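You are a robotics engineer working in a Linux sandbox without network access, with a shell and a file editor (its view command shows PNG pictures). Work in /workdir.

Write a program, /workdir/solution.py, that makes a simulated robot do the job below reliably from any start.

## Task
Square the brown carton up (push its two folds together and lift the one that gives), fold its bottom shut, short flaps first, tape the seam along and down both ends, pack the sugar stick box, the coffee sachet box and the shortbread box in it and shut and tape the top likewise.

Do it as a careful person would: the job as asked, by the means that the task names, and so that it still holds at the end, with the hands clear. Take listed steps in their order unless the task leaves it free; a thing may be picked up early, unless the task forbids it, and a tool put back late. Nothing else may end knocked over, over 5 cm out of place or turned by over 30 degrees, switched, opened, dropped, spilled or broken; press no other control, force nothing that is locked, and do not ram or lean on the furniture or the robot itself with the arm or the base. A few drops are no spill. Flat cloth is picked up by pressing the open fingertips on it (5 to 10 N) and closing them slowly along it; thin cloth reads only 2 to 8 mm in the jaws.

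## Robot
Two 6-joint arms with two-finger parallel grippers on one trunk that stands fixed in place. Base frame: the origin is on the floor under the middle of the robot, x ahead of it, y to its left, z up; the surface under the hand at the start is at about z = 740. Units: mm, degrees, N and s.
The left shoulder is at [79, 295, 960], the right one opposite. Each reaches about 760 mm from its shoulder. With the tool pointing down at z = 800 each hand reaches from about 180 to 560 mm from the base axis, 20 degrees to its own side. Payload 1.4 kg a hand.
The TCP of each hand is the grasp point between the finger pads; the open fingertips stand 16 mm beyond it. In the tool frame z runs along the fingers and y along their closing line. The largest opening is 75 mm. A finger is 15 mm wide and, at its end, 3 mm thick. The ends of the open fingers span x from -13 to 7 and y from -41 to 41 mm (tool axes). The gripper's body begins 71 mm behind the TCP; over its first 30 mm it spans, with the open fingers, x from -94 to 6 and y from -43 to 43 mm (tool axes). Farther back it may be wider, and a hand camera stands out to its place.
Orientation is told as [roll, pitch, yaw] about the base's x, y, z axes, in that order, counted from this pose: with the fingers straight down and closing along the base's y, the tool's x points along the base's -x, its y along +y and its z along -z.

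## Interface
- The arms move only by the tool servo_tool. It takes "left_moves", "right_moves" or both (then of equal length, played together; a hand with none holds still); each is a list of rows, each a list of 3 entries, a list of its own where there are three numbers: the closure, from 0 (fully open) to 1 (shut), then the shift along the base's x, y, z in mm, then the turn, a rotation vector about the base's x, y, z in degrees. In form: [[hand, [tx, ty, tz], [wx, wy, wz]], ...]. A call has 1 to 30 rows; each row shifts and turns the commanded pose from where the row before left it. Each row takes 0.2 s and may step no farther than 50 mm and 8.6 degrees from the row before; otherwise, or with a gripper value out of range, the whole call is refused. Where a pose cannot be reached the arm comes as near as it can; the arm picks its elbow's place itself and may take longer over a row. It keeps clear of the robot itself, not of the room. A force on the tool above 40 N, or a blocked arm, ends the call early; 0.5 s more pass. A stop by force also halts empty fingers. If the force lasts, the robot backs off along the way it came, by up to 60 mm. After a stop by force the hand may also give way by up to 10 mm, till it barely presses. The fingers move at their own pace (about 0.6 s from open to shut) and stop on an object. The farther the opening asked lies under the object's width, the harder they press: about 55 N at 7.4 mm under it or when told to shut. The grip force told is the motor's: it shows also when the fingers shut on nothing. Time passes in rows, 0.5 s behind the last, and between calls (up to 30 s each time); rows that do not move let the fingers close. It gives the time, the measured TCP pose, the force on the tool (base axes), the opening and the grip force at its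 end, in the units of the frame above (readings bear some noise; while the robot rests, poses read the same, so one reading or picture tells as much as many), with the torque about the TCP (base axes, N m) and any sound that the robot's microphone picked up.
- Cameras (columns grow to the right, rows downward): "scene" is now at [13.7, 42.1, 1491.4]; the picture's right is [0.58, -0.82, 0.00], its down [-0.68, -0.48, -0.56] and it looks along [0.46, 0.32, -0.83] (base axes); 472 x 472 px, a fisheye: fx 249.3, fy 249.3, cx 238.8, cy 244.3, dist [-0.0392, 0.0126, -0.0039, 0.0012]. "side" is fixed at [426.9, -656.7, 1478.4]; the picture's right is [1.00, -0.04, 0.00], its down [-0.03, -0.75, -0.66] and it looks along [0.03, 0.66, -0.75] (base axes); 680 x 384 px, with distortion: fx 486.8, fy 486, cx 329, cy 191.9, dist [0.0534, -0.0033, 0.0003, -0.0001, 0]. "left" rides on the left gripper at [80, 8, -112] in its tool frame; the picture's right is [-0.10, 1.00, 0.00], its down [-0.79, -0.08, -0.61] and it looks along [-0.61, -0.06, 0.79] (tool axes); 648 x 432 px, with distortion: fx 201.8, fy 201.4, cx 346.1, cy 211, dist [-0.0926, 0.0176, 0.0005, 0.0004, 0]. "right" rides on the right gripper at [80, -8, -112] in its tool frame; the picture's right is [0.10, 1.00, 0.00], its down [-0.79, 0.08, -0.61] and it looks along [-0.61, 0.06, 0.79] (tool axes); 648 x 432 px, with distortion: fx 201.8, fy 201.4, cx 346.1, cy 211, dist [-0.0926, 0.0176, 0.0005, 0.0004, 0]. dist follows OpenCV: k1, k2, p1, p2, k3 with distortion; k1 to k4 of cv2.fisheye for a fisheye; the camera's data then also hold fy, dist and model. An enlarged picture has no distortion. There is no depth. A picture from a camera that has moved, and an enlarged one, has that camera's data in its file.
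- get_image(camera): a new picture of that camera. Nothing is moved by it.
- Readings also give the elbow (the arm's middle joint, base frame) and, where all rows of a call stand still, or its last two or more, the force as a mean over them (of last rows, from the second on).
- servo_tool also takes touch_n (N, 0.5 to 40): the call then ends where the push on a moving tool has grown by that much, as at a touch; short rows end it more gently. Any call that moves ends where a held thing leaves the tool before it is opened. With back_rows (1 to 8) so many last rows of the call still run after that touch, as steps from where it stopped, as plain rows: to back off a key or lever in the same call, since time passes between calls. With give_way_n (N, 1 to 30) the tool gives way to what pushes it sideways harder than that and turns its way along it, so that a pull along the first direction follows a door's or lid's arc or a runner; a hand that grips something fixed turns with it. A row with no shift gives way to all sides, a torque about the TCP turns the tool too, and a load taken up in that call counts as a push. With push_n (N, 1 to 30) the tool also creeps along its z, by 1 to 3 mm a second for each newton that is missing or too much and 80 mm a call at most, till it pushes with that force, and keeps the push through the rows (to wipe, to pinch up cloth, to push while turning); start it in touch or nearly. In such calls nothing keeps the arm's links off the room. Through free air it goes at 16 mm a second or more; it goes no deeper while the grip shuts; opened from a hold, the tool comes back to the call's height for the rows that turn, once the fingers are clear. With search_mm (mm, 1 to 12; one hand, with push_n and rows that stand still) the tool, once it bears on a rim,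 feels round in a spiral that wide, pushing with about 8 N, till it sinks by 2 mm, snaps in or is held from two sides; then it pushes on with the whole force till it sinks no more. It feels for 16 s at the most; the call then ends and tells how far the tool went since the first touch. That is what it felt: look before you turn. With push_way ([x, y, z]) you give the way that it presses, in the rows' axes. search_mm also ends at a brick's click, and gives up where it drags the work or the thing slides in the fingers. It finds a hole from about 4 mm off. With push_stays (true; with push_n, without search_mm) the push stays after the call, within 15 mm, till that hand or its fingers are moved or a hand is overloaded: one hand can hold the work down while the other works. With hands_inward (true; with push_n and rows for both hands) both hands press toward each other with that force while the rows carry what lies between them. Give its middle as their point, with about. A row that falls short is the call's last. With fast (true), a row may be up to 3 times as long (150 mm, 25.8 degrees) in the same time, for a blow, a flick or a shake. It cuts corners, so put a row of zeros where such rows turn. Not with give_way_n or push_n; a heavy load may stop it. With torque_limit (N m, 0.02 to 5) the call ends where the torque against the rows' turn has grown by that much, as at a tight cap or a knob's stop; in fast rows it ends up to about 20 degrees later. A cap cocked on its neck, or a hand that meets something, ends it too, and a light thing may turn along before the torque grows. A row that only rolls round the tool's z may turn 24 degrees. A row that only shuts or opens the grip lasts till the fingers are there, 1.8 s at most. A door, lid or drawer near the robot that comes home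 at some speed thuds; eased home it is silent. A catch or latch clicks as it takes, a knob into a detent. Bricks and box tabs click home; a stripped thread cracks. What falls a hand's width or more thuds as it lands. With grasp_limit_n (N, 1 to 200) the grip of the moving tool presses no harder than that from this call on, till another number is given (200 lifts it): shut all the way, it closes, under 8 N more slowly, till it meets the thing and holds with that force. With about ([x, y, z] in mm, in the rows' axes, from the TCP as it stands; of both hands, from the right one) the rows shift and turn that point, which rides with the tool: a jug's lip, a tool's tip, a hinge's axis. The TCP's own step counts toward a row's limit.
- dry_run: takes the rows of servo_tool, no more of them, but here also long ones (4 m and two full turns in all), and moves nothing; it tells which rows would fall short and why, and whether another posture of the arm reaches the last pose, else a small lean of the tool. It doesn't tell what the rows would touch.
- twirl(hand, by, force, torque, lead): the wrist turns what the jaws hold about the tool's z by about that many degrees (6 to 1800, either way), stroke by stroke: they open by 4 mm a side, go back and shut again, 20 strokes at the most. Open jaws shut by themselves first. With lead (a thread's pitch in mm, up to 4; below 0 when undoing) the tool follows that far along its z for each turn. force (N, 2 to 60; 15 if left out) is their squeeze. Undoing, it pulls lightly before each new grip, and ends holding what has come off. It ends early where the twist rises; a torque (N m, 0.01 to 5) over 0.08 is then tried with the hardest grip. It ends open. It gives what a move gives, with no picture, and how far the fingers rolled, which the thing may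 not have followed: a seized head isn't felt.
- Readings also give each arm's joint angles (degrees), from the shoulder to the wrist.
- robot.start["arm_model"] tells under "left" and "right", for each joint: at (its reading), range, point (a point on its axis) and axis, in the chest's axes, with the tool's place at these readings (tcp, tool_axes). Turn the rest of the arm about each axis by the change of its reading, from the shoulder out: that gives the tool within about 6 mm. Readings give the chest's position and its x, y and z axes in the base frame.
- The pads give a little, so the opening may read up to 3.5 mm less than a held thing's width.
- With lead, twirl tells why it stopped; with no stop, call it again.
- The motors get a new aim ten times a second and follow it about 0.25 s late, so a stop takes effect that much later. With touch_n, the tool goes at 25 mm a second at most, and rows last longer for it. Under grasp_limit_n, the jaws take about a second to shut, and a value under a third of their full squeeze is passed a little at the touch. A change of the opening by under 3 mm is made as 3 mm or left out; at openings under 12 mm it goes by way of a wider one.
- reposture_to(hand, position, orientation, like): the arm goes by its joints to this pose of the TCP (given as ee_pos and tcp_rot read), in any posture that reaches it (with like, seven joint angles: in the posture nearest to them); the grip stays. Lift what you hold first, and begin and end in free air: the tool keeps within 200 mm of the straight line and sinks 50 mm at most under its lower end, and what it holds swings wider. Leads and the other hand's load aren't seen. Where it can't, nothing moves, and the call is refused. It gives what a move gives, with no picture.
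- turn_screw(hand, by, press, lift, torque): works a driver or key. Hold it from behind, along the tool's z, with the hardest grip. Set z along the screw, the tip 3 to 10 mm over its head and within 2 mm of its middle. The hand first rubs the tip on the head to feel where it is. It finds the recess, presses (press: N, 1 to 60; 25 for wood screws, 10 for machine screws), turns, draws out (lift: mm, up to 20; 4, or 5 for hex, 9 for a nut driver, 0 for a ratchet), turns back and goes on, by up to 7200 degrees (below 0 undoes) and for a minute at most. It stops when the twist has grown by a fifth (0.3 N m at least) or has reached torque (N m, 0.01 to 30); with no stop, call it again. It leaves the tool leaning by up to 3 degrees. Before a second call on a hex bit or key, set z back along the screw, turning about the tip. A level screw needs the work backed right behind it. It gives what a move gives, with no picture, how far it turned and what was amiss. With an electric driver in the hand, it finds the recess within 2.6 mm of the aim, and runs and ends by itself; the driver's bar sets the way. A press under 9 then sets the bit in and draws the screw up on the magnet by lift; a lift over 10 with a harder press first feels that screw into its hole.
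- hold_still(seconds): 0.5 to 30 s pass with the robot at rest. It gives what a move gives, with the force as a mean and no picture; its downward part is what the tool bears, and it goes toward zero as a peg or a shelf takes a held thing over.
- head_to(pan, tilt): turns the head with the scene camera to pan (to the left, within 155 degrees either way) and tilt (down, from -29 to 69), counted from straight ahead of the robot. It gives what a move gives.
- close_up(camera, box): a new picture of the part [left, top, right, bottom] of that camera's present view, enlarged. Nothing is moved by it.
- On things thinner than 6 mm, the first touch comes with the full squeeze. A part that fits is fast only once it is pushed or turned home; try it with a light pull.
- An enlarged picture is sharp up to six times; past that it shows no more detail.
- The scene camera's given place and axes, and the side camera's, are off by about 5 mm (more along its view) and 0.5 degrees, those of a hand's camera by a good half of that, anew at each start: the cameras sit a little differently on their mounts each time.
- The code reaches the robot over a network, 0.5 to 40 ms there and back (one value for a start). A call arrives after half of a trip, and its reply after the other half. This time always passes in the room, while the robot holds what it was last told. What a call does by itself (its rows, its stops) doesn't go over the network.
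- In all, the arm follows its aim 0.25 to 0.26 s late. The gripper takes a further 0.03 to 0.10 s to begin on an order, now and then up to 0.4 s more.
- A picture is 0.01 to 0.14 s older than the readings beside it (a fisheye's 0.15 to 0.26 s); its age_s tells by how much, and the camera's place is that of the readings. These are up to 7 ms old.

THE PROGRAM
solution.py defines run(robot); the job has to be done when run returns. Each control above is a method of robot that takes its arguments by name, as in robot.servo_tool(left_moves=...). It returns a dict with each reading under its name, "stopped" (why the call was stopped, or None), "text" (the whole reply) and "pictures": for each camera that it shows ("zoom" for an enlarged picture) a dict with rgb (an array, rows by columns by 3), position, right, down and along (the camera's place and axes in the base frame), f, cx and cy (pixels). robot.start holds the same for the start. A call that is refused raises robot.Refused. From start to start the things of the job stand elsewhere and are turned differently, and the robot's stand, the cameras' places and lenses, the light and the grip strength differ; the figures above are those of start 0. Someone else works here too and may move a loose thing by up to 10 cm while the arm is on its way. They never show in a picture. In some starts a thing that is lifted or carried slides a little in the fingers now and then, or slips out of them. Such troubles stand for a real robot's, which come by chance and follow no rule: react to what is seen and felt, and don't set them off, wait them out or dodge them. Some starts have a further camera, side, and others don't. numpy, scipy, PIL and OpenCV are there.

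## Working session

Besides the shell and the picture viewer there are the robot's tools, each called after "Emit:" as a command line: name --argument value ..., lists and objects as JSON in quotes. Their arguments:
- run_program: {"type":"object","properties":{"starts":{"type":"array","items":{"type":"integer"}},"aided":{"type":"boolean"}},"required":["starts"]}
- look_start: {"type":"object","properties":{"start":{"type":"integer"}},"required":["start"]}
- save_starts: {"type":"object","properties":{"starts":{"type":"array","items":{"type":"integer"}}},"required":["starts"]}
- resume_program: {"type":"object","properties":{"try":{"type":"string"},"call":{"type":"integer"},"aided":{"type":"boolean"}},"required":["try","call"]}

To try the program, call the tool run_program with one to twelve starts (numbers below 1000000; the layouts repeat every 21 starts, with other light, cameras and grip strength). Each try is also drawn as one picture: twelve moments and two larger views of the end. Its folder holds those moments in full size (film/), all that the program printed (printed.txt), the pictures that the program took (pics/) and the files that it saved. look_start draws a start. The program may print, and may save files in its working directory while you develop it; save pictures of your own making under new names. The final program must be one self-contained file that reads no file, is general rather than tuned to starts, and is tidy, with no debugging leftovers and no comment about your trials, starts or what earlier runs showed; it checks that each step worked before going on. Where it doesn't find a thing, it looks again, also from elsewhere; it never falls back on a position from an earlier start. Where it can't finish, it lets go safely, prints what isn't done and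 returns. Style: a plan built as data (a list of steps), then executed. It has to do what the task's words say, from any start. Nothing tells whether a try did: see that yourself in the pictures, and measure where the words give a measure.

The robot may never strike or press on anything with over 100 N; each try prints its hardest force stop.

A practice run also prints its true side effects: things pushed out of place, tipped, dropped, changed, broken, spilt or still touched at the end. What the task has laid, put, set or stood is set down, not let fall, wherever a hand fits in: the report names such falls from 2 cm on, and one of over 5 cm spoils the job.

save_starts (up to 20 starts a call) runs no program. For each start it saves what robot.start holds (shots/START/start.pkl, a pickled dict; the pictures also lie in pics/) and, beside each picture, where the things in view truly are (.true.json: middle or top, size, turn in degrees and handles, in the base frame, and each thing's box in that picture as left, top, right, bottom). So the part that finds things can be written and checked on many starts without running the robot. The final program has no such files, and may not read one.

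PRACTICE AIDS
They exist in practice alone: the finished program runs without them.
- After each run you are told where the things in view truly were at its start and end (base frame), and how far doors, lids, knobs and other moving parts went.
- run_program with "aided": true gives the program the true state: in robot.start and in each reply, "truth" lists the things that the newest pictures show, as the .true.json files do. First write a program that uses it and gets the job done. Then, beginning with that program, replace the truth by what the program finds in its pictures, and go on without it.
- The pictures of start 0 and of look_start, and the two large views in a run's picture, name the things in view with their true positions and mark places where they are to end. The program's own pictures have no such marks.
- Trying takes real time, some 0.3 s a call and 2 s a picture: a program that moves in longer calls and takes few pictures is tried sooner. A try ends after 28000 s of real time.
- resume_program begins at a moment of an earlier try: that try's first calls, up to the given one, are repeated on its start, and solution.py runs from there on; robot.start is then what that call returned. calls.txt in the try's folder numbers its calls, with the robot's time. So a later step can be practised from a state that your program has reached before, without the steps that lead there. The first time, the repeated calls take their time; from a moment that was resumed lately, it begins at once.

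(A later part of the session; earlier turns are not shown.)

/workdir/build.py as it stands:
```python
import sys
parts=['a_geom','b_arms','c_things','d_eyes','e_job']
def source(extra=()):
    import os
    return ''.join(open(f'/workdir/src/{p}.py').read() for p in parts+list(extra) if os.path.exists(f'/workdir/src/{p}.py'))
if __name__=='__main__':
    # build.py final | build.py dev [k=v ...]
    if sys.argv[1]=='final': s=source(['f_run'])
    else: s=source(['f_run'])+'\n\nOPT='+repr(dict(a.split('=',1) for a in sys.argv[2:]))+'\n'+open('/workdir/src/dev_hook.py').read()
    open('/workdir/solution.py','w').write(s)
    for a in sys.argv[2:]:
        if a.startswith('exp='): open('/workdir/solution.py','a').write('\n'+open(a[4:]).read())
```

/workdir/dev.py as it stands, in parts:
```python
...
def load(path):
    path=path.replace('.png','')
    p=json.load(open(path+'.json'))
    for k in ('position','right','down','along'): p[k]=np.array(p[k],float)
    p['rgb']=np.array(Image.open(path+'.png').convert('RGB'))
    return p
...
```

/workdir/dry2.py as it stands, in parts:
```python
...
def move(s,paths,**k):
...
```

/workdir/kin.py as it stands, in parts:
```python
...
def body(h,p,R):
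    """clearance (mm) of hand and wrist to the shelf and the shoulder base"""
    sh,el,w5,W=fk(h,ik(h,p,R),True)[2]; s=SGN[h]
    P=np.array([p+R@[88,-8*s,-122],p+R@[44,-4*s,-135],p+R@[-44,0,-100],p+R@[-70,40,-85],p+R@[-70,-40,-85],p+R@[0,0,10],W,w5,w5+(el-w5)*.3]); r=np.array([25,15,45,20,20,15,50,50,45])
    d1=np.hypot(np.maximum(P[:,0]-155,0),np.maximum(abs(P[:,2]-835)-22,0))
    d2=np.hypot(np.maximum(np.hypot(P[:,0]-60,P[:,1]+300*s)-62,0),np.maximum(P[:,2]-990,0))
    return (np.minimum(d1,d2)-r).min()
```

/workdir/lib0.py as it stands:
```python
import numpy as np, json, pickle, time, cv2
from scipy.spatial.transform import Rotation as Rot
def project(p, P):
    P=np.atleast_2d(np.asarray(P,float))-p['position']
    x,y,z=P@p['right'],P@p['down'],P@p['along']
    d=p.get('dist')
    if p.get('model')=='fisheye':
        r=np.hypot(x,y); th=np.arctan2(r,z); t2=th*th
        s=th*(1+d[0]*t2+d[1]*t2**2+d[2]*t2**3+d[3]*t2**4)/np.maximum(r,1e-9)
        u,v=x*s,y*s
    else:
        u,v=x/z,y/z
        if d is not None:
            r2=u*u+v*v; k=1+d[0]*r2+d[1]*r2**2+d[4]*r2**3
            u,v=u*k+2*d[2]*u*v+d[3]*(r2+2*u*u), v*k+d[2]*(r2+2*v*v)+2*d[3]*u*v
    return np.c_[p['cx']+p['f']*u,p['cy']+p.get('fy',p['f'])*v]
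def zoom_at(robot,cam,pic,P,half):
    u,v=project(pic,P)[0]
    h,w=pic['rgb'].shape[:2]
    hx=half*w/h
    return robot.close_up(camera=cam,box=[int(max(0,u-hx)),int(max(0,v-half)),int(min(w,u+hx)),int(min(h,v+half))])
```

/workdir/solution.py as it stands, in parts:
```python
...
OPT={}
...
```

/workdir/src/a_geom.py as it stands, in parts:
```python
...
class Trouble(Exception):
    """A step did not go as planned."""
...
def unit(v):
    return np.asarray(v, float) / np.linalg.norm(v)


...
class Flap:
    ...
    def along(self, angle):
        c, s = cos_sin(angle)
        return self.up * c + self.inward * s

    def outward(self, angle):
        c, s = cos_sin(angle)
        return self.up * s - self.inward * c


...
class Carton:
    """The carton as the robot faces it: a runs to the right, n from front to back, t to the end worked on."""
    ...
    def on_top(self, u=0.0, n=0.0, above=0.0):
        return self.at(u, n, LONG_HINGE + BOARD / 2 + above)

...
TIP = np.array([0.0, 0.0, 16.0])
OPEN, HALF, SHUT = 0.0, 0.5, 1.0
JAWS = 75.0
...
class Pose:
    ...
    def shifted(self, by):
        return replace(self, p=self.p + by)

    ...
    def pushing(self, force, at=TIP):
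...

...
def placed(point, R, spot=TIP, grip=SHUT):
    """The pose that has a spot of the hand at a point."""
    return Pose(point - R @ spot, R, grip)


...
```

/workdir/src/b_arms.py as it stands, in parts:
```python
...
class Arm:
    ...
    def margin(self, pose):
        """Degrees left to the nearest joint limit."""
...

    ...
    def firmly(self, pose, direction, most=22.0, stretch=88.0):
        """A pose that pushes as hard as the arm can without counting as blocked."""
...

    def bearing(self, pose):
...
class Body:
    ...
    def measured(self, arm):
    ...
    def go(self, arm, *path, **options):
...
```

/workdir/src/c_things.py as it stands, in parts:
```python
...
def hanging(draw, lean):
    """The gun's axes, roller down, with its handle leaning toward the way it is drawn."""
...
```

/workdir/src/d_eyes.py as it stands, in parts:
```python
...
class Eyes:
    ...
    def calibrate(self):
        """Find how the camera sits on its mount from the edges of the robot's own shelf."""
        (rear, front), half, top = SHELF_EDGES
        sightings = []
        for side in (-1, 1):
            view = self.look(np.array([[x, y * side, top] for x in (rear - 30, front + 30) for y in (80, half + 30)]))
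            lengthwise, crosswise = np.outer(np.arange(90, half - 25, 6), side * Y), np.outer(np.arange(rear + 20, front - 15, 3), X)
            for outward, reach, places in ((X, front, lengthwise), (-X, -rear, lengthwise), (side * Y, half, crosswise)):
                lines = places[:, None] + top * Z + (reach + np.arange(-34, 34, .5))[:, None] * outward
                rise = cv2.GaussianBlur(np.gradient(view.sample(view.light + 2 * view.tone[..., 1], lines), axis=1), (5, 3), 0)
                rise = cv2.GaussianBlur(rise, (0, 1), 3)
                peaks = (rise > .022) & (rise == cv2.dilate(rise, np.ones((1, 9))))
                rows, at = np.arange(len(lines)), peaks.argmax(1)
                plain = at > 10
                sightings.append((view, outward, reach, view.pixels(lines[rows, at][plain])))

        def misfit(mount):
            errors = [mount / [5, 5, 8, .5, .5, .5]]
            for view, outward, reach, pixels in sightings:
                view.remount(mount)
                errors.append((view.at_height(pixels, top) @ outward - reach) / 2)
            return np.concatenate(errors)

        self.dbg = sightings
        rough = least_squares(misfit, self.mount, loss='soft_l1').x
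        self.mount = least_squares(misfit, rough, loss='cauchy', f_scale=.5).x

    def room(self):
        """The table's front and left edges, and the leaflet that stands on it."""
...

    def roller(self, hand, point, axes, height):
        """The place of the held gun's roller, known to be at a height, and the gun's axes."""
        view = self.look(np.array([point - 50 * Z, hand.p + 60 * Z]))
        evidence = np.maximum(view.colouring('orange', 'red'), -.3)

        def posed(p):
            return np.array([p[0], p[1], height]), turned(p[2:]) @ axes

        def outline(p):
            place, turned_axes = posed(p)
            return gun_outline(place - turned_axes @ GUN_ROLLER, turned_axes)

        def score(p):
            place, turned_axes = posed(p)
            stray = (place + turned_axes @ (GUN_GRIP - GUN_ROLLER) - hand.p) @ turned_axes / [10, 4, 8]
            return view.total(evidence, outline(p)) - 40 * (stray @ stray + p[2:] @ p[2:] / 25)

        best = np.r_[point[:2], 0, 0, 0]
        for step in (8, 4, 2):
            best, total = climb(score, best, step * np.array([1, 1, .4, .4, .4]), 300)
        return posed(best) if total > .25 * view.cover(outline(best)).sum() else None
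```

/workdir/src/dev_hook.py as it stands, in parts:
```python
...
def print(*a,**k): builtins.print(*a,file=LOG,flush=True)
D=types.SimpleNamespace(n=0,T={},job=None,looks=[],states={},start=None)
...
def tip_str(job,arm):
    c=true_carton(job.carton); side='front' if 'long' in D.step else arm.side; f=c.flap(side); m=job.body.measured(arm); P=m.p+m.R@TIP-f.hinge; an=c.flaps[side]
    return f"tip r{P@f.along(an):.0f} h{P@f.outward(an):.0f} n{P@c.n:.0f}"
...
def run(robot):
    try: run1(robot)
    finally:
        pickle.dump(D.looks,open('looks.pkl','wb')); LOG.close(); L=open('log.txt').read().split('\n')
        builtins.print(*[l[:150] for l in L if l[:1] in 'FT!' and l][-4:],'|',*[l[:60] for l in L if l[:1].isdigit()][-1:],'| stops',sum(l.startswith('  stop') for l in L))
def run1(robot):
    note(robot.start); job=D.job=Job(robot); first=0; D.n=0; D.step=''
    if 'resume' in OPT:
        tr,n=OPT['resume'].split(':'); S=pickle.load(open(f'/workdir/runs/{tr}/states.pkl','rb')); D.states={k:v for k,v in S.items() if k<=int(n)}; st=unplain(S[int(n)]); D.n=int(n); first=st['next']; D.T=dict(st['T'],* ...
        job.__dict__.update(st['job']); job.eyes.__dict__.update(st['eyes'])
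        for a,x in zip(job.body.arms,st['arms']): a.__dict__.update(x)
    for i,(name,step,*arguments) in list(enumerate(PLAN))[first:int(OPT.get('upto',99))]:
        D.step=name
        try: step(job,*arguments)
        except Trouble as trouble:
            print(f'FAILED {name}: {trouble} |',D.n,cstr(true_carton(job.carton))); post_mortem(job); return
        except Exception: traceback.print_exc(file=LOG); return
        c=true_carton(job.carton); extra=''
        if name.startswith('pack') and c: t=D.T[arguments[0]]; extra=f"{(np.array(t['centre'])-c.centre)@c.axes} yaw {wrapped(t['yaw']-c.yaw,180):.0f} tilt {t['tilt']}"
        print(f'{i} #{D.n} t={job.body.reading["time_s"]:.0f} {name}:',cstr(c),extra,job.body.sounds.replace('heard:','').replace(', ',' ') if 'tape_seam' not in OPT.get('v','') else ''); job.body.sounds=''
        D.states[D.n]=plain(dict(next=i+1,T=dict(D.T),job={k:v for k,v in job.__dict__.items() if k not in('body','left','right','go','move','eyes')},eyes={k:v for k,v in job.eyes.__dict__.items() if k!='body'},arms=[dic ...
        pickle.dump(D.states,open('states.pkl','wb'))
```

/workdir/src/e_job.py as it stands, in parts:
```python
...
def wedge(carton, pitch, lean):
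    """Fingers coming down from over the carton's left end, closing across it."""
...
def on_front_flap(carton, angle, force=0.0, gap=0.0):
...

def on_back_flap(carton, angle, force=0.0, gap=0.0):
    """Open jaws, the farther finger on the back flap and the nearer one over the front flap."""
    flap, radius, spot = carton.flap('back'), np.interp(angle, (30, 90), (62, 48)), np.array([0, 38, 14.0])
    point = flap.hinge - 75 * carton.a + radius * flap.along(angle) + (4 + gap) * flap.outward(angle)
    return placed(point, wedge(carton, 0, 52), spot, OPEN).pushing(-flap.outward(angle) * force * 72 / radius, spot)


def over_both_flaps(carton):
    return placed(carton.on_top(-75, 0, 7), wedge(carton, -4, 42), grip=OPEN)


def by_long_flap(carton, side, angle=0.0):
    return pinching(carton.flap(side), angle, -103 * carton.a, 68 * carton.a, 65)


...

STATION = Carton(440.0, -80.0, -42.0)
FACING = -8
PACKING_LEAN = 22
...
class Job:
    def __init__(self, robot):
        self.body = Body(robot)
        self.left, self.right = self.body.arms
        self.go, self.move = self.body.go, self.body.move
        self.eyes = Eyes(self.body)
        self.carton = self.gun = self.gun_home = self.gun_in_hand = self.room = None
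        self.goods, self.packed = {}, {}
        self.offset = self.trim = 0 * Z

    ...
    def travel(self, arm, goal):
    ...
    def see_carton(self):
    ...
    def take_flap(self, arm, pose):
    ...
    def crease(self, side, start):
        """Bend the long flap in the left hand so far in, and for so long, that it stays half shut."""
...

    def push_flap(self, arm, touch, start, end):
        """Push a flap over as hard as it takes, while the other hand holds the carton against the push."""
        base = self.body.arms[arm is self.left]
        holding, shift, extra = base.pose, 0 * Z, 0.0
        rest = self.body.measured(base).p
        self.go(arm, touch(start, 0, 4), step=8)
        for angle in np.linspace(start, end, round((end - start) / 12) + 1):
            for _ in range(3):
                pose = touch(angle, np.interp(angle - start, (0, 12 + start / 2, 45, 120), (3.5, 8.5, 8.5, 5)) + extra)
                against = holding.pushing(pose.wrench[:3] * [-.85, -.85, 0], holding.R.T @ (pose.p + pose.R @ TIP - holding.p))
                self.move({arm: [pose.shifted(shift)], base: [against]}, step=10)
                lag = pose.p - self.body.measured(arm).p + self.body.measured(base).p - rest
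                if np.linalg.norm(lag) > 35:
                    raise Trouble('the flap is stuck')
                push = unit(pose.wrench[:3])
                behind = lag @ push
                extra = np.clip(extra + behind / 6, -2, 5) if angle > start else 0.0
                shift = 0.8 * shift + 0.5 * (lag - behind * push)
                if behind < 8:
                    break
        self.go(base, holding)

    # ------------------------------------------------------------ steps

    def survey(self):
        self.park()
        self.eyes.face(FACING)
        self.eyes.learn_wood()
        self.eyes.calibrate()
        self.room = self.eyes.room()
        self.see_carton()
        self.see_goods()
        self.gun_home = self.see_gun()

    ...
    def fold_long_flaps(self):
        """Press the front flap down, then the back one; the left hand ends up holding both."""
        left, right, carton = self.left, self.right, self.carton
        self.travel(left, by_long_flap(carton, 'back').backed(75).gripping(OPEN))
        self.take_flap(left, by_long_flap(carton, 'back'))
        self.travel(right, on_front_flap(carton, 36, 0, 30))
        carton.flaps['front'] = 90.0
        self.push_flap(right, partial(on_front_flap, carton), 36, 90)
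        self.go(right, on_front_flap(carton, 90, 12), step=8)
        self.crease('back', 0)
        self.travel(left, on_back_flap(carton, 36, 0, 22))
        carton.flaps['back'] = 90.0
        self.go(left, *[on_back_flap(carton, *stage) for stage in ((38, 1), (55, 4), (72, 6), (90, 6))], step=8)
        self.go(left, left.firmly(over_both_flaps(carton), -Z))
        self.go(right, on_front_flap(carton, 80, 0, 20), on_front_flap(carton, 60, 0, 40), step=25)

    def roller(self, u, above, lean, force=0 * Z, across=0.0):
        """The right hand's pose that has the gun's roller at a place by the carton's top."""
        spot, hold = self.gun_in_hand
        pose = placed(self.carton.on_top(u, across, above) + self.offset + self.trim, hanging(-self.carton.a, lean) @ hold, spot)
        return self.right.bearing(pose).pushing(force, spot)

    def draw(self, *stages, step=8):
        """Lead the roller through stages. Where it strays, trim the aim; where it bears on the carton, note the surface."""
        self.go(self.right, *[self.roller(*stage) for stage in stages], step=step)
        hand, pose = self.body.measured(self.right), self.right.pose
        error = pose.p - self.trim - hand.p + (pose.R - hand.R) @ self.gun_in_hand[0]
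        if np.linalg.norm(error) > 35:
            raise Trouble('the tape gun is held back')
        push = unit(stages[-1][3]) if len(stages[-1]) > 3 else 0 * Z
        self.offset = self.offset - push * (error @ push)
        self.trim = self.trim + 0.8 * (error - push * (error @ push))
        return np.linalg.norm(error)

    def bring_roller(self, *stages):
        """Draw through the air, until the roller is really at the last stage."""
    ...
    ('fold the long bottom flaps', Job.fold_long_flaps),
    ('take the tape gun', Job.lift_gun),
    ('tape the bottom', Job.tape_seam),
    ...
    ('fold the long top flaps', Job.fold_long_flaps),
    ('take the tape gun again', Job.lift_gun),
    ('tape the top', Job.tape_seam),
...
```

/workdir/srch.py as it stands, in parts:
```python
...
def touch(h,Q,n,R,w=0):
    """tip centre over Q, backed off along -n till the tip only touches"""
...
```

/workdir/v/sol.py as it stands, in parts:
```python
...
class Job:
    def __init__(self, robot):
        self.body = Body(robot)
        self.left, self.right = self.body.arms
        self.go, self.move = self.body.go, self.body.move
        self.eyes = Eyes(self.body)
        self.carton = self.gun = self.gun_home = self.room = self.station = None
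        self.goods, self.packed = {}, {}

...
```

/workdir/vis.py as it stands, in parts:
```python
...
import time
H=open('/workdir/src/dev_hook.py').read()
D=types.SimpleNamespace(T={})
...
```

```bash
cd /workdir && python3 - <<'EOF'
import re
p='src/e_job.py'; s=open(p).read()
old=s[s.index('def on_back_flap('):s.index('def by_long_flap(')]
new='''def on_back_flap(carton, angle, force=0.0, gap=0.0):
    """Parted jaws, the farther finger on the back flap and the nearer one over the front flap."""
    flap, spot = carton.flap('back'), np.array([0, 26, 14.0])
    point = flap.hinge - 75 * carton.a + 61 * flap.along(angle) + (4 + gap) * flap.outward(angle)
    return placed(point, wedge(carton, -8, 44), spot, PARTED).pushing(-flap.outward(angle) * force * 72 / 61, spot)


def over_both_flaps(carton, pitch=0.0):
    return placed(carton.on_top(-75, 0, 6), wedge(carton, pitch, 42), grip=PARTED)


'''
s=s.replace(old,new)
s=s.replace('''STATION = Carton(440.0, -80.0, -42.0)
''','')
s=s.replace('STATION','self.station')
s=s.replace('''        self.room = self.eyes.room()
''','''        self.room = self.eyes.room()
        self.station = Carton(max(430.0, self.room.front + 102), -80.0, -37.0)
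''')
s=s.replace("self.gun_in_hand = self.room = None","self.gun_in_hand = self.room = self.station = None")
old=s[s.index('    def push_flap('):s.index('    # ------------------------------------------------------------ steps')]
new='''    def push_flap(self, arm, touch, start, end, brace=0.85):
        """Push a flap over as hard as it takes, while the other hand holds the carton against a share of the push."""
        base = self.body.arms[arm is self.left]
        holding, shift, extra = base.pose, 0 * Z, 0.0
        rest = self.body.measured(base).p
        self.go(arm, touch(start, 0, 4), step=8)
        for angle in np.linspace(start, end, round((end - start) / 12) + 1):
            for _ in range(3):
                pose = touch(angle, np.interp(angle - start, (0, 12 + start / 2, 45, 120), (3.5, 8.5, 8.5, 5)) + extra)
                against = holding.pushing(-brace * pose.wrench[:3] * [1, 1, 0], holding.R.T @ (pose.p + pose.R @ TIP - holding.p))
                self.move({arm: [pose.shifted(shift)], base: [against]}, step=10)
                lag = pose.p - self.body.measured(arm).p + self.body.measured(base).p - rest
                if np.linalg.norm(lag) > 35:
                    raise Trouble('the flap is stuck')
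                push = unit(pose.wrench[:3])
                behind = lag @ push
                extra = np.clip(extra + behind / 6, -2, 5) if angle > start else 0.0
                shift = 0.8 * shift + 0.5 * (lag - behind * push)
                if behind < 8:
                    break
        self.go(base, holding)
        return shift

'''
s=s.replace(old,new)
old=s[s.index("        self.crease('back', 0)"):s.index('    def roller(')]
new='''        self.crease('back', 0)

    def hold_flaps_shut(self):
        """Press the back flap down beside the front one, and level the left hand on both by feeling each."""
        left, right, carton = self.left, self.right, self.see_carton()
        self.travel(left, on_back_flap(carton, 36, 0, 22))
        carton.flaps['back'] = 90.0
        shift = self.push_flap(left, partial(on_back_flap, carton), 36, 90, 0) * [1, 1, 0]

        def fingertips(pitch):
            self.go(left, left.firmly(over_both_flaps(carton, pitch).shifted(shift), -Z), turn=4)
            hand = self.body.measured(left)
            return [(hand.p + hand.R @ (TIP + side * 26 * Y) - carton.on_top())[2] for side in (1, -1)]

        far, near = fingertips(-9)[0], fingertips(7)[1]
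        print('   tips', far, near)
        if max(far, near) > 20 or abs(far - near) > 12:
            raise Trouble('the long flaps do not shut')
        pitch = far - near
        for _ in range(2):
            tips = fingertips(pitch)
            print('   lev', pitch, tips)
            pitch += (far - near) - (tips[0] - tips[1])
        self.go(right, on_front_flap(carton, 80, 0, 20), on_front_flap(carton, 60, 0, 40), step=25)

'''
s=s.replace(old,new)
s=s.replace('''"""Press the front flap down, then the back one; the left hand ends up holding both."""''','''"""Press the front flap down with the right hand, and crease the back one."""''')
old=s[s.index("        spot, hold = self.gun_in_hand\n        pose = placed(self.carton.on_top(u"):s.index('    def draw(')]
new='''        (spot, hold), point = self.gun_in_hand, self.carton.on_top(u, across, above) + self.offset + self.trim
        poses = [placed(point, hanging(-self.carton.a, lean + more) @ hold, spot) for more in range(0, 14, 2)]
        pose = next((pose for pose in poses if self.right.margin(pose) > 8), poses[-1])
        return self.right.bearing(pose).pushing(force, spot)

'''
s=s.replace(old,new)
s=s.replace("""    ('take the tape gun', Job.lift_gun),""","""    ('hold the bottom shut', Job.hold_flaps_shut),
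    ('take the tape gun', Job.lift_gun),""")
s=s.replace("""    ('take the tape gun again', Job.lift_gun),""","""    ('hold the top shut', Job.hold_flaps_shut),
    ('take the tape gun again', Job.lift_gun),""")
open(p,'w').write(s)
p='src/a_geom.py'; s=open(p).read()
s=s.replace("OPEN, HALF, SHUT = 0.0, 0.5, 1.0","OPEN, PARTED, HALF, SHUT = 0.0, 0.33, 0.5, 1.0")
open(p,'w').write(s)
p='src/d_eyes.py'; s=open(p).read()
print(s.count('self.dbg'))
p='src/dev_hook.py'; s=open(p).read()
s=s.replace("side='front' if 'long' in D.step else arm.side","side='front' if 'long' in D.step else 'back' if 'hold' in D.step else arm.side")
s=s.replace("""        tr,n=OPT['resume'].split(':'); S=""","""        import glob,re
        tr,n=[(d.split('/')[-2],n) for d in glob.glob(f'/workdir/runs/{OPT["resume"]}*/calls.txt') for n,t in re.findall(r'^(\\d+) ([\\d.]+) s',open(d).read(),re.M) if abs(float(t)-robot.start['time_s'])<.16 and int(n) in pickle.load(open(d.replace('calls.txt','states.pkl'),'rb'))][0]; print('resumed',tr,n)
        S=""")
open(p,'w').write(s)
EOF
grep -n "STATION" dry2.py vis.py st.py v/*.py | head; python3 dry2.py 99 0 | cut -c1-170
```

```text
1
v/c9.py:6:    want=over_both_flaps(STATION)
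v/t1.py:3:L=Arm('left'); c=replace(STATION,floored=True,flaps=dict(left=86,right=86,front=0,back=0)); B=c.panels()[10]
v/t54.py:5:    M.STATION=Carton(x,y,yaw); job,r=newjob(1); res={}
v/t60.py:3:L,R=Arm('left'),Arm('right'); c=STATION
v/t61.py:4:L,R=Arm('left'),Arm('right'); c=STATION
v/t63.py:3:L,R=Arm('left'),Arm('right'); c=STATION
0 look round t=10
0 set the goods ready t=10
0 slide the carton into place t=29
    square_up:1253 err(105, 'right') 
    square_up:1253 err(118, 'right') 
    square_up:1253 err(118, 'right') 
    raise_fold:1268<square_up:1277 err(96, 'right') 
0 square the carton up t=101
0 stand it bottom up t=135
0 lay the tape gun ready t=149
    push_flap:1012<fold_left_flap:1380 gap(32, 'rail', 'wrist') 
    push_flap:1012<fold_left_flap:1380 gap(23, 'rail', 'wrist') 
    push_flap:1012<fold_left_flap:1380 gap(21, 'f-', 'wrist') 
    push_flap:1012<fold_left_flap:1380 gap(28, 'rail', 'wrist') 
0 fold the left bottom flap t=214
0 fold the right bottom flap t=273
0 fold the long bottom flaps t=309
   tips 1.932703908953954 2.831397071466199
   lev -0.8986931625122452 [np.float64(5.592202700879625), np.float64(6.407797299120375)]
   lev -0.9817917267837402 [np.float64(5.554498849249967), np.float64(6.445501150750033)]
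0 hold the bottom shut t=328
0 take the tape gun t=361
0 tape the bottom t=411
0 lay the tape gun aside t=430
0 lay the carton down t=464
0 stand it upright t=496
0 pack the sugar stick box t=530
0 pack the coffee sachet box t=566
0 pack the shortbread box t=601
    push_flap:1012<fold_left_flap:1380 gap(29, 'rail', 'wrist') 
    push_flap:1012<fold_left_flap:1380 gap(18, 'rail', 'wrist') 
    push_flap:1012<fold_left_flap:1380 gap(19, 'rail', 'wrist') 
    push_flap:1012<fold_left_flap:1380 gap(26, 'rail', 'wrist') 
0 fold the left top flap t=662
    bend:991<crease:996 m(2, 'left', 4, 'cmd') 
    leave_flap:988<crease:1000 body(2, 'left') 
0 fold the right top flap t=723
0 fold the long top flaps t=760
   tips 1.932703908953954 2.831397071466199
   lev -0.8986931625122452 [np.float64(5.592202700879625), np.float64(6.407797299120375)]
   lev -0.9817917267837402 [np.float64(5.554498849249967), np.float64(6.445501150750033)]
0 hold the top shut t=780
0 take the tape gun again t=812
0 tape the top t=862
0 lay the tape gun down t=881
0 put the tape gun back t=895
```

```bash
cd /workdir && python3 - <<'EOF'
p='src/e_job.py'; s=open(p).read()
s=s.replace("Carton(max(430.0, self.room.front + 102), -80.0, -37.0)","Carton(440.0, -80.0, -42.0)")
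old="""        self.take_flap(left, by_long_flap(carton, 'back'))
"""
new="""        self.take_flap(left, by_long_flap(carton, 'back'))
        carton = self.carton = replace(carton, yaw=carton.yaw + 7)
        self.go(left, by_long_flap(carton, 'back'), turn=2)
"""
assert old in s; s=s.replace(old,new)
open(p,'w').write(s)
EOF
python3 dry2.py 99 0 | cut -c1-170 | grep -v "tips\|lev\|err(" | grep -B1 -A1 "^   " ; python3 build.py dev v=fold_long_flaps,hold_flaps_shut
```

```text
0 lay the tape gun ready t=148
    push_flap:1012<fold_left_flap:1380 gap(33, 'rail', 'wrist') 
    push_flap:1012<fold_left_flap:1380 gap(24, 'rail', 'wrist') 
    push_flap:1012<fold_left_flap:1380 gap(20, 'rail', 'wrist') 
    push_flap:1012<fold_left_flap:1380 gap(29, 'rail', 'wrist') 
0 fold the left bottom flap t=212
--
0 pack the shortbread box t=608
    push_flap:1012<fold_left_flap:1380 gap(30, 'rail', 'wrist') 
    push_flap:1012<fold_left_flap:1380 gap(19, 'rail', 'wrist') 
    push_flap:1012<fold_left_flap:1380 gap(18, 'rail', 'wrist') 
    push_flap:1012<fold_left_flap:1380 gap(26, 'rail', 'wrist') 
0 fold the left top flap t=670
```

Emit:
run_program --starts '[0,1,2,3]' --aided true

```text
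start 0: the program crashed; ended at 13 s after 11 calls; force stops 0; side effects: none; picture: runs/110_start0/film.png
truly, at the start (base frame, mm): brown carton middle [418.0, -45.0, 742.0], turned -94.0 degrees; sugar stick box middle [376.0, 278.0, 758.0], turned -68.0 degrees; brown carton inside top [373.0, -42.0, 828.0], turned -94.0 degrees; coffee sachet box middle [395.0, 153.0, 760.0], turned -14.0 degrees; shortbread box middle [524.0, 367.0, 757.0], turned -8.0 degrees; brown carton left bottom flap middle [330.0, -4.0, 749.0], turned to 0.0 degrees (shut 90.0, open 0.0); brown carton front bottom flap middle [324.0, -39.0, 742.0], turned to 0.0 degrees (shut 90.0, open 0.0); brown carton left wall middle [420.0, -10.0, 749.0], turned to 2.0 degrees (shut 90.0, open 0.0); brown carton back bottom flap middle [313.0, -208.0, 752.0], turned to 0.0 degrees (shut 90.0, open 0.0); brown carton right bottom flap middle [315.0, -244.0, 745.0], turned to -0.0 degrees (shut 90.0, open 0.0); brown carton back wall middle [407.0, -214.0, 752.0], turned to 178.0 degrees (shut 90.0, open 0.0); brown carton left top flap middle [510.0, -15.0, 749.0], turned to 0.0 degrees (shut 90.0, open 0.0); brown carton right wall middle [405.0, -249.0, 745.0], turned to 2.0 degrees (shut 90.0, open 0.0); brown carton front top flap middle [511.0, -51.0, 742.0], turned to 0.0 degrees (shut 90.0, open 0.0); brown carton back top flap middle [500.0, -220.0, 752.0], turned to 0.0 degrees (shut 90.0, open 0.0); brown carton right top flap middle [494.0, -255.0, 745.0], turned to -0.0 degrees (shut 90.0, open 0.0)
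truly, at the end (base frame, mm): brown carton middle [418.0, -45.0, 742.0], turned -94.0 degrees; sugar stick box middle [376.0, 278.0, 758.0], turned -68.0 degrees; brown carton inside top [373.0, -42.0, 828.0], turned -94.0 degrees; coffee sachet box middle [395.0, 153.0, 760.0], turned -14.0 degrees; shortbread box middle [524.0, 367.0, 757.0], turned -8.0 degrees; brown carton right bottom flap middle [315.0, -244.0, 745.0], turned to -0.0 degrees (shut 90.0, open 0.0); brown carton right wall middle [405.0, -249.0, 745.0], turned to 2.0 degrees (shut 90.0, open 0.0); brown carton back bottom flap middle [313.0, -208.0, 752.0], turned to 0.0 degrees (shut 90.0, open 0.0); brown carton back wall middle [407.0, -214.0, 752.0], turned to 178.0 degrees (shut 90.0, open 0.0); brown carton right top flap middle [494.0, -255.0, 745.0], turned to -0.0 degrees (shut 90.0, open 0.0); red tape gun middle [614.0, -422.0, 769.0], turned 4.0 degrees; brown carton back top flap middle [500.0, -220.0, 752.0], turned to 0.0 degrees (shut 90.0, open 0.0)
truly, parts that move: brown carton left bottom flap turns from 90 (shut) to 0 (open) degrees: 0 at the start, 0 to 0 on the way, 0 at the end; brown carton front bottom flap turns from 90 (shut) to 0 (open) degrees: 0 at the start, 0 to 0 on the way, 0 at the end; brown carton left wall turns from 90 (shut) to 0 (open) degrees: 2 at the start, 2 to 2 on the way, 2 at the end; brown carton back bottom flap turns from 90 (shut) to 0 (open) degrees: 0 at the start, 0 to 0 on the way, 0 at the end; brown carton right bottom flap turns from 90 (shut) to 0 (open) degrees: -0 at the start, -0 to -0 on the way, -0 at the end; brown carton back wall turns from 90 (shut) to 0 (open) degrees: 178 at the start, 178 to 178 on the way, 178 at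 the end; brown carton left top flap turns from 90 (shut) to 0 (open) degrees: 0 at the start, 0 to 0 on the way, 0 at the end; brown carton right wall turns from 90 (shut) to 0 (open) degrees: 2 at the start, 2 to 2 on the way, 2 at the end
| 0 #11 t=12 look round: (412,-130) yaw -93 tip 90 al 2    | stops 0
Traceback (most recent call last):
  File "solution.py", line 1713, in run
    try: run1(robot)
         ~~~~^^^^^^^
  File "solution.py", line 1735, in run1
    pickle.dump(D.states,open('states.pkl','wb'))
    ~~~~~~~~~~~^^^^^^^^^^^^^^^^^^^^^^^^^^^^^^^^^^
_pickle.PicklingError: Can't pickle <class '<run_path>.View'>: import of module '<run_path>' failed

start 1: the program crashed; ended at 12 s after 11 calls; force stops 0; side effects: none; picture: runs/110_start1/film.png
truly, at the start (base frame, mm): brown carton middle [471.0, -60.0, 742.0], turned -88.0 degrees; sugar stick box middle [330.0, 179.0, 758.0], turned 31.0 degrees; brown carton inside top [427.0, -62.0, 828.0], turned -88.0 degrees; coffee sachet box middle [462.0, 197.0, 760.0], turned -97.0 degrees; shortbread box middle [582.0, 190.0, 757.0], turned 12.0 degrees; brown carton left bottom flap middle [380.0, -29.0, 749.0], turned to 0.0 degrees (shut 90.0, open 0.0); brown carton front bottom flap middle [377.0, -64.0, 742.0], turned to 0.0 degrees (shut 90.0, open 0.0); brown carton back bottom flap middle [384.0, -234.0, 752.0], turned to 0.0 degrees (shut 90.0, open 0.0); brown carton left wall middle [470.0, -25.0, 749.0], turned to 2.0 degrees (shut 90.0, open 0.0); brown carton right bottom flap middle [390.0, -269.0, 745.0], turned to -0.0 degrees (shut 90.0, open 0.0); brown carton back wall middle [478.0, -230.0, 752.0], turned to 178.0 degrees (shut 90.0, open 0.0); brown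 carton left top flap middle [559.0, -21.0, 749.0], turned to 0.0 degrees (shut 90.0, open 0.0); brown carton right wall middle [480.0, -265.0, 745.0], turned to 2.0 degrees (shut 90.0, open 0.0); brown carton front top flap middle [565.0, -56.0, 742.0], turned to 0.0 degrees (shut 90.0, open 0.0); brown carton back top flap middle [572.0, -226.0, 752.0], turned to 0.0 degrees (shut 90.0, open 0.0); brown carton right top flap middle [570.0, -261.0, 745.0], turned to -0.0 degrees (shut 90.0, open 0.0)
truly, at the end (base frame, mm): brown carton middle [471.0, -60.0, 742.0], turned -88.0 degrees; sugar stick box middle [330.0, 179.0, 758.0], turned 31.0 degrees; brown carton inside top [427.0, -62.0, 828.0], turned -88.0 degrees; coffee sachet box middle [462.0, 197.0, 760.0], turned -97.0 degrees; shortbread box middle [582.0, 190.0, 757.0], turned 12.0 degrees; brown carton right bottom flap middle [390.0, -269.0, 745.0], turned to -0.0 degrees (shut 90.0, open 0.0); brown carton back bottom flap middle [384.0, -234.0, 752.0], turned to 0.0 degrees (shut 90.0, open 0.0); brown carton right wall middle [480.0, -265.0, 745.0], turned to 2.0 degrees (shut 90.0, open 0.0); red tape gun middle [602.0, -469.0, 769.0], turned 18.0 degrees; brown carton back wall middle [478.0, -230.0, 752.0], turned to 178.0 degrees (shut 90.0, open 0.0)
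truly, parts that move: brown carton left bottom flap turns from 90 (shut) to 0 (open) degrees: 0 at the start, 0 to 0 on the way, 0 at the end; brown carton front bottom flap turns from 90 (shut) to 0 (open) degrees: 0 at the start, 0 to 0 on the way, 0 at the end; brown carton back bottom flap turns from 90 (shut) to 0 (open) degrees: 0 at the start, 0 to 0 on the way, 0 at the end; brown carton left wall turns from 90 (shut) to 0 (open) degrees: 2 at the start, 2 to 2 on the way, 2 at the end; brown carton right bottom flap turns from 90 (shut) to 0 (open) degrees: -0 at the start, -0 to -0 on the way, -0 at the end; brown carton back wall turns from 90 (shut) to 0 (open) degrees: 178 at the start, 178 to 178 on the way, 178 at the end; brown carton left top flap turns from 90 (shut) to 0 (open) degrees: 0 at the start, 0 to 0 on the way, 0 at the end; brown carton right wall turns from 90 (shut) to 0 (open) degrees: 2 at the start, 2 to 2 on the way, 2 at the end
| 0 #11 t=12 look round: (474,-145) yaw -88 tip 90 al 2    | stops 0
Traceback (most recent call last):
  File "solution.py", line 1713, in run
    try: run1(robot)
         ~~~~^^^^^^^
  File "solution.py", line 1735, in run1
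    pickle.dump(D.states,open('states.pkl','wb'))
    ~~~~~~~~~~~^^^^^^^^^^^^^^^^^^^^^^^^^^^^^^^^^^
_pickle.PicklingError: Can't pickle <class '<run_path>.View'>: import of module '<run_path>' failed

start 2: the program crashed; ended at 12 s after 11 calls; force stops 0; side effects: none; picture: runs/110_start2/film.png
truly, at the start (base frame, mm): brown carton middle [339.0, -45.0, 742.0], turned -90.0 degrees; sugar stick box middle [318.0, 294.0, 758.0], turned 85.0 degrees; brown carton inside top [294.0, -45.0, 828.0], turned -90.0 degrees; coffee sachet box middle [410.0, 192.0, 760.0], turned -80.0 degrees; shortbread box middle [564.0, 231.0, 757.0], turned -20.0 degrees; brown carton left bottom flap middle [249.0, -9.0, 749.0], turned to 0.0 degrees (shut 90.0, open 0.0); brown carton front bottom flap middle [245.0, -44.0, 742.0], turned to 0.0 degrees (shut 90.0, open 0.0); brown carton left wall middle [339.0, -10.0, 749.0], turned to 2.0 degrees (shut 90.0, open 0.0); brown carton back bottom flap middle [244.0, -214.0, 752.0], turned to 0.0 degrees (shut 90.0, open 0.0); brown carton back wall middle [338.0, -215.0, 752.0], turned to 178.0 degrees (shut 90.0, open 0.0); brown carton left top flap middle [429.0, -10.0, 749.0], turned to 0.0 degrees (shut 90.0, open 0.0); brown carton front top flap middle [433.0, -45.0, 742.0], turned to 0.0 degrees (shut 90.0, open 0.0); brown carton right bottom flap middle [248.0, -249.0, 745.0], turned to -0.0 degrees (shut 90.0, open 0.0); brown carton right wall middle [338.0, -250.0, 745.0], turned to 2.0 degrees (shut 90.0, open 0.0); brown carton back top flap middle [432.0, -215.0, 752.0], turned to 0.0 degrees (shut 90.0, open 0.0); brown carton right top flap middle [428.0, -250.0, 745.0], turned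 to -0.0 degrees (shut 90.0, open 0.0)
truly, at the end (base frame, mm): brown carton middle [339.0, -45.0, 742.0], turned -90.0 degrees; sugar stick box middle [318.0, 294.0, 758.0], turned 85.0 degrees; brown carton inside top [294.0, -45.0, 828.0], turned -90.0 degrees; coffee sachet box middle [410.0, 192.0, 760.0], turned -80.0 degrees; shortbread box middle [564.0, 231.0, 757.0], turned -20.0 degrees; red tape gun middle [427.0, -492.0, 769.0], turned 31.0 degrees; brown carton right bottom flap middle [248.0, -249.0, 745.0], turned to -0.0 degrees (shut 90.0, open 0.0); brown carton right wall middle [338.0, -250.0, 745.0], turned to 2.0 degrees (shut 90.0, open 0.0); brown carton back bottom flap middle [244.0, -214.0, 752.0], turned to 0.0 degrees (shut 90.0, open 0.0); brown carton back wall middle [338.0, -215.0, 752.0], turned to 178.0 degrees (shut 90.0, open 0.0); brown carton right top flap middle [428.0, -250.0, 745.0], turned to -0.0 degrees (shut 90.0, open 0.0); brown carton back top flap middle [432.0, -215.0, 752.0], turned to 0.0 degrees (shut 90.0, open 0.0)
truly, parts that move: brown carton left bottom flap turns from 90 (shut) to 0 (open) degrees: 0 at the start, 0 to 0 on the way, 0 at the end; brown carton front bottom flap turns from 90 (shut) to 0 (open) degrees: 0 at the start, 0 to 0 on the way, 0 at the end; brown carton left wall turns from 90 (shut) to 0 (open) degrees: 2 at the start, 2 to 2 on the way, 2 at the end; brown carton back bottom flap turns from 90 (shut) to 0 (open) degrees: 0 at the start, 0 to 0 on the way, 0 at the end; brown carton back wall turns from 90 (shut) to 0 (open) degrees: 178 at the start, 178 to 178 on the way, 178 at the end; brown carton left top flap turns from 90 (shut) to 0 (open) degrees: 0 at the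 start, 0 to 0 on the way, 0 at the end; brown carton front top flap turns from 90 (shut) to 0 (open) degrees: 0 at the start, 0 to 0 on the way, 0 at the end; brown carton right bottom flap turns from 90 (shut) to 0 (open) degrees: -0 at the start, -0 to -0 on the way, -0 at the end
| 0 #11 t=12 look round: (338,-130) yaw -90 tip 90 al 2    | stops 0
Traceback (most recent call last):
  File "solution.py", line 1713, in run
    try: run1(robot)
         ~~~~^^^^^^^
  File "solution.py", line 1735, in run1
    pickle.dump(D.states,open('states.pkl','wb'))
    ~~~~~~~~~~~^^^^^^^^^^^^^^^^^^^^^^^^^^^^^^^^^^
_pickle.PicklingError: Can't pickle <class '<run_path>.View'>: import of module '<run_path>' failed

start 3: the program crashed; ended at 9 s after 11 calls; force stops 0; side effects: none; picture: runs/110_start3/film.png
truly, at the start (base frame, mm): brown carton middle [495.0, -15.0, 742.0], turned -90.0 degrees; sugar stick box middle [438.0, 166.0, 758.0], turned 31.0 degrees; brown carton inside top [450.0, -15.0, 828.0], turned -90.0 degrees; coffee sachet box middle [497.0, 315.0, 760.0], turned 73.0 degrees; shortbread box middle [648.0, 229.0, 757.0], turned 134.0 degrees; brown carton back bottom flap middle [401.0, -185.0, 752.0], turned to 0.0 degrees (shut 90.0, open 0.0); brown carton front bottom flap middle [401.0, -15.0, 742.0], turned to 0.0 degrees (shut 90.0, open 0.0); brown carton left bottom flap middle [405.0, 20.0, 749.0], turned to 0.0 degrees (shut 90.0, open 0.0); brown carton right bottom flap middle [405.0, -220.0, 745.0], turned to -0.0 degrees (shut 90.0, open 0.0); brown carton back wall middle [495.0, -185.0, 752.0], turned to 178.0 degrees (shut 90.0, open 0.0); brown carton left wall middle [495.0, 20.0, 749.0], turned to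 2.0 degrees (shut 90.0, open 0.0); brown carton right wall middle [495.0, -220.0, 745.0], turned to 2.0 degrees (shut 90.0, open 0.0); brown carton back top flap middle [589.0, -185.0, 752.0], turned to 0.0 degrees (shut 90.0, open 0.0); brown carton front top flap middle [589.0, -15.0, 742.0], turned to 0.0 degrees (shut 90.0, open 0.0); brown carton left top flap middle [585.0, 20.0, 749.0], turned to 0.0 degrees (shut 90.0, open 0.0); brown carton right top flap middle [585.0, -220.0, 745.0], turned to -0.0 degrees (shut 90.0, open 0.0)
truly, at the end (base frame, mm): brown carton middle [495.0, -15.0, 742.0], turned -90.0 degrees; sugar stick box middle [438.0, 166.0, 758.0], turned 31.0 degrees; brown carton inside top [450.0, -15.0, 828.0], turned -90.0 degrees; coffee sachet box middle [497.0, 315.0, 760.0], turned 73.0 degrees; shortbread box middle [648.0, 229.0, 757.0], turned 134.0 degrees; red tape gun middle [549.0, -466.0, 769.0], turned 10.0 degrees; brown carton right bottom flap middle [405.0, -220.0, 745.0], turned to -0.0 degrees (shut 90.0, open 0.0); brown carton back bottom flap middle [401.0, -185.0, 752.0], turned to 0.0 degrees (shut 90.0, open 0.0)
truly, parts that move: brown carton back bottom flap turns from 90 (shut) to 0 (open) degrees: 0 at the start, 0 to 0 on the way, 0 at the end; brown carton front bottom flap turns from 90 (shut) to 0 (open) degrees: 0 at the start, 0 to 0 on the way, 0 at the end; brown carton left bottom flap turns from 90 (shut) to 0 (open) degrees: 0 at the start, 0 to 0 on the way, 0 at the end; brown carton right bottom flap turns from 90 (shut) to 0 (open) degrees: -0 at the start, -0 to -0 on the way, -0 at the end; brown carton back wall turns from 90 (shut) to 0 (open) degrees: 178 at the start, 178 to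 178 on the way, 178 at the end; brown carton left wall turns from 90 (shut) to 0 (open) degrees: 2 at the start, 2 to 2 on the way, 2 at the end; brown carton right wall turns from 90 (shut) to 0 (open) degrees: 2 at the start, 2 to 2 on the way, 2 at the end; brown carton back top flap turns from 90 (shut) to 0 (open) degrees: 0 at the start, 0 to 0 on the way, 0 at the end
| 0 #11 t=9 look round: (495,-100) yaw -90 tip 90 al 2    | stops 0
Traceback (most recent call last):
  File "solution.py", line 1713, in run
    try: run1(robot)
         ~~~~^^^^^^^
  File "solution.py", line 1735, in run1
    pickle.dump(D.states,open('states.pkl','wb'))
    ~~~~~~~~~~~^^^^^^^^^^^^^^^^^^^^^^^^^^^^^^^^^^
_pickle.PicklingError: Can't pickle <class '<run_path>.View'>: import of module '<run_path>' failed
```

```bash
cd /workdir && sed -i '/self.dbg = sightings/d' src/d_eyes.py && python3 - <<'EOF'
p='src/dev_hook.py'; s=open(p).read()
s=s.replace("""    finally:
        pickle.dump(D.looks""","""    finally:
        try: robot.close_up(camera='scene',box=[226,440,246,460])
        except Exception: pass
        pickle.dump(D.looks""")
open(p,'w').write(s)
EOF
python3 build.py dev v=fold_long_flaps,hold_flaps_shut
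```

```text
(no output)
```

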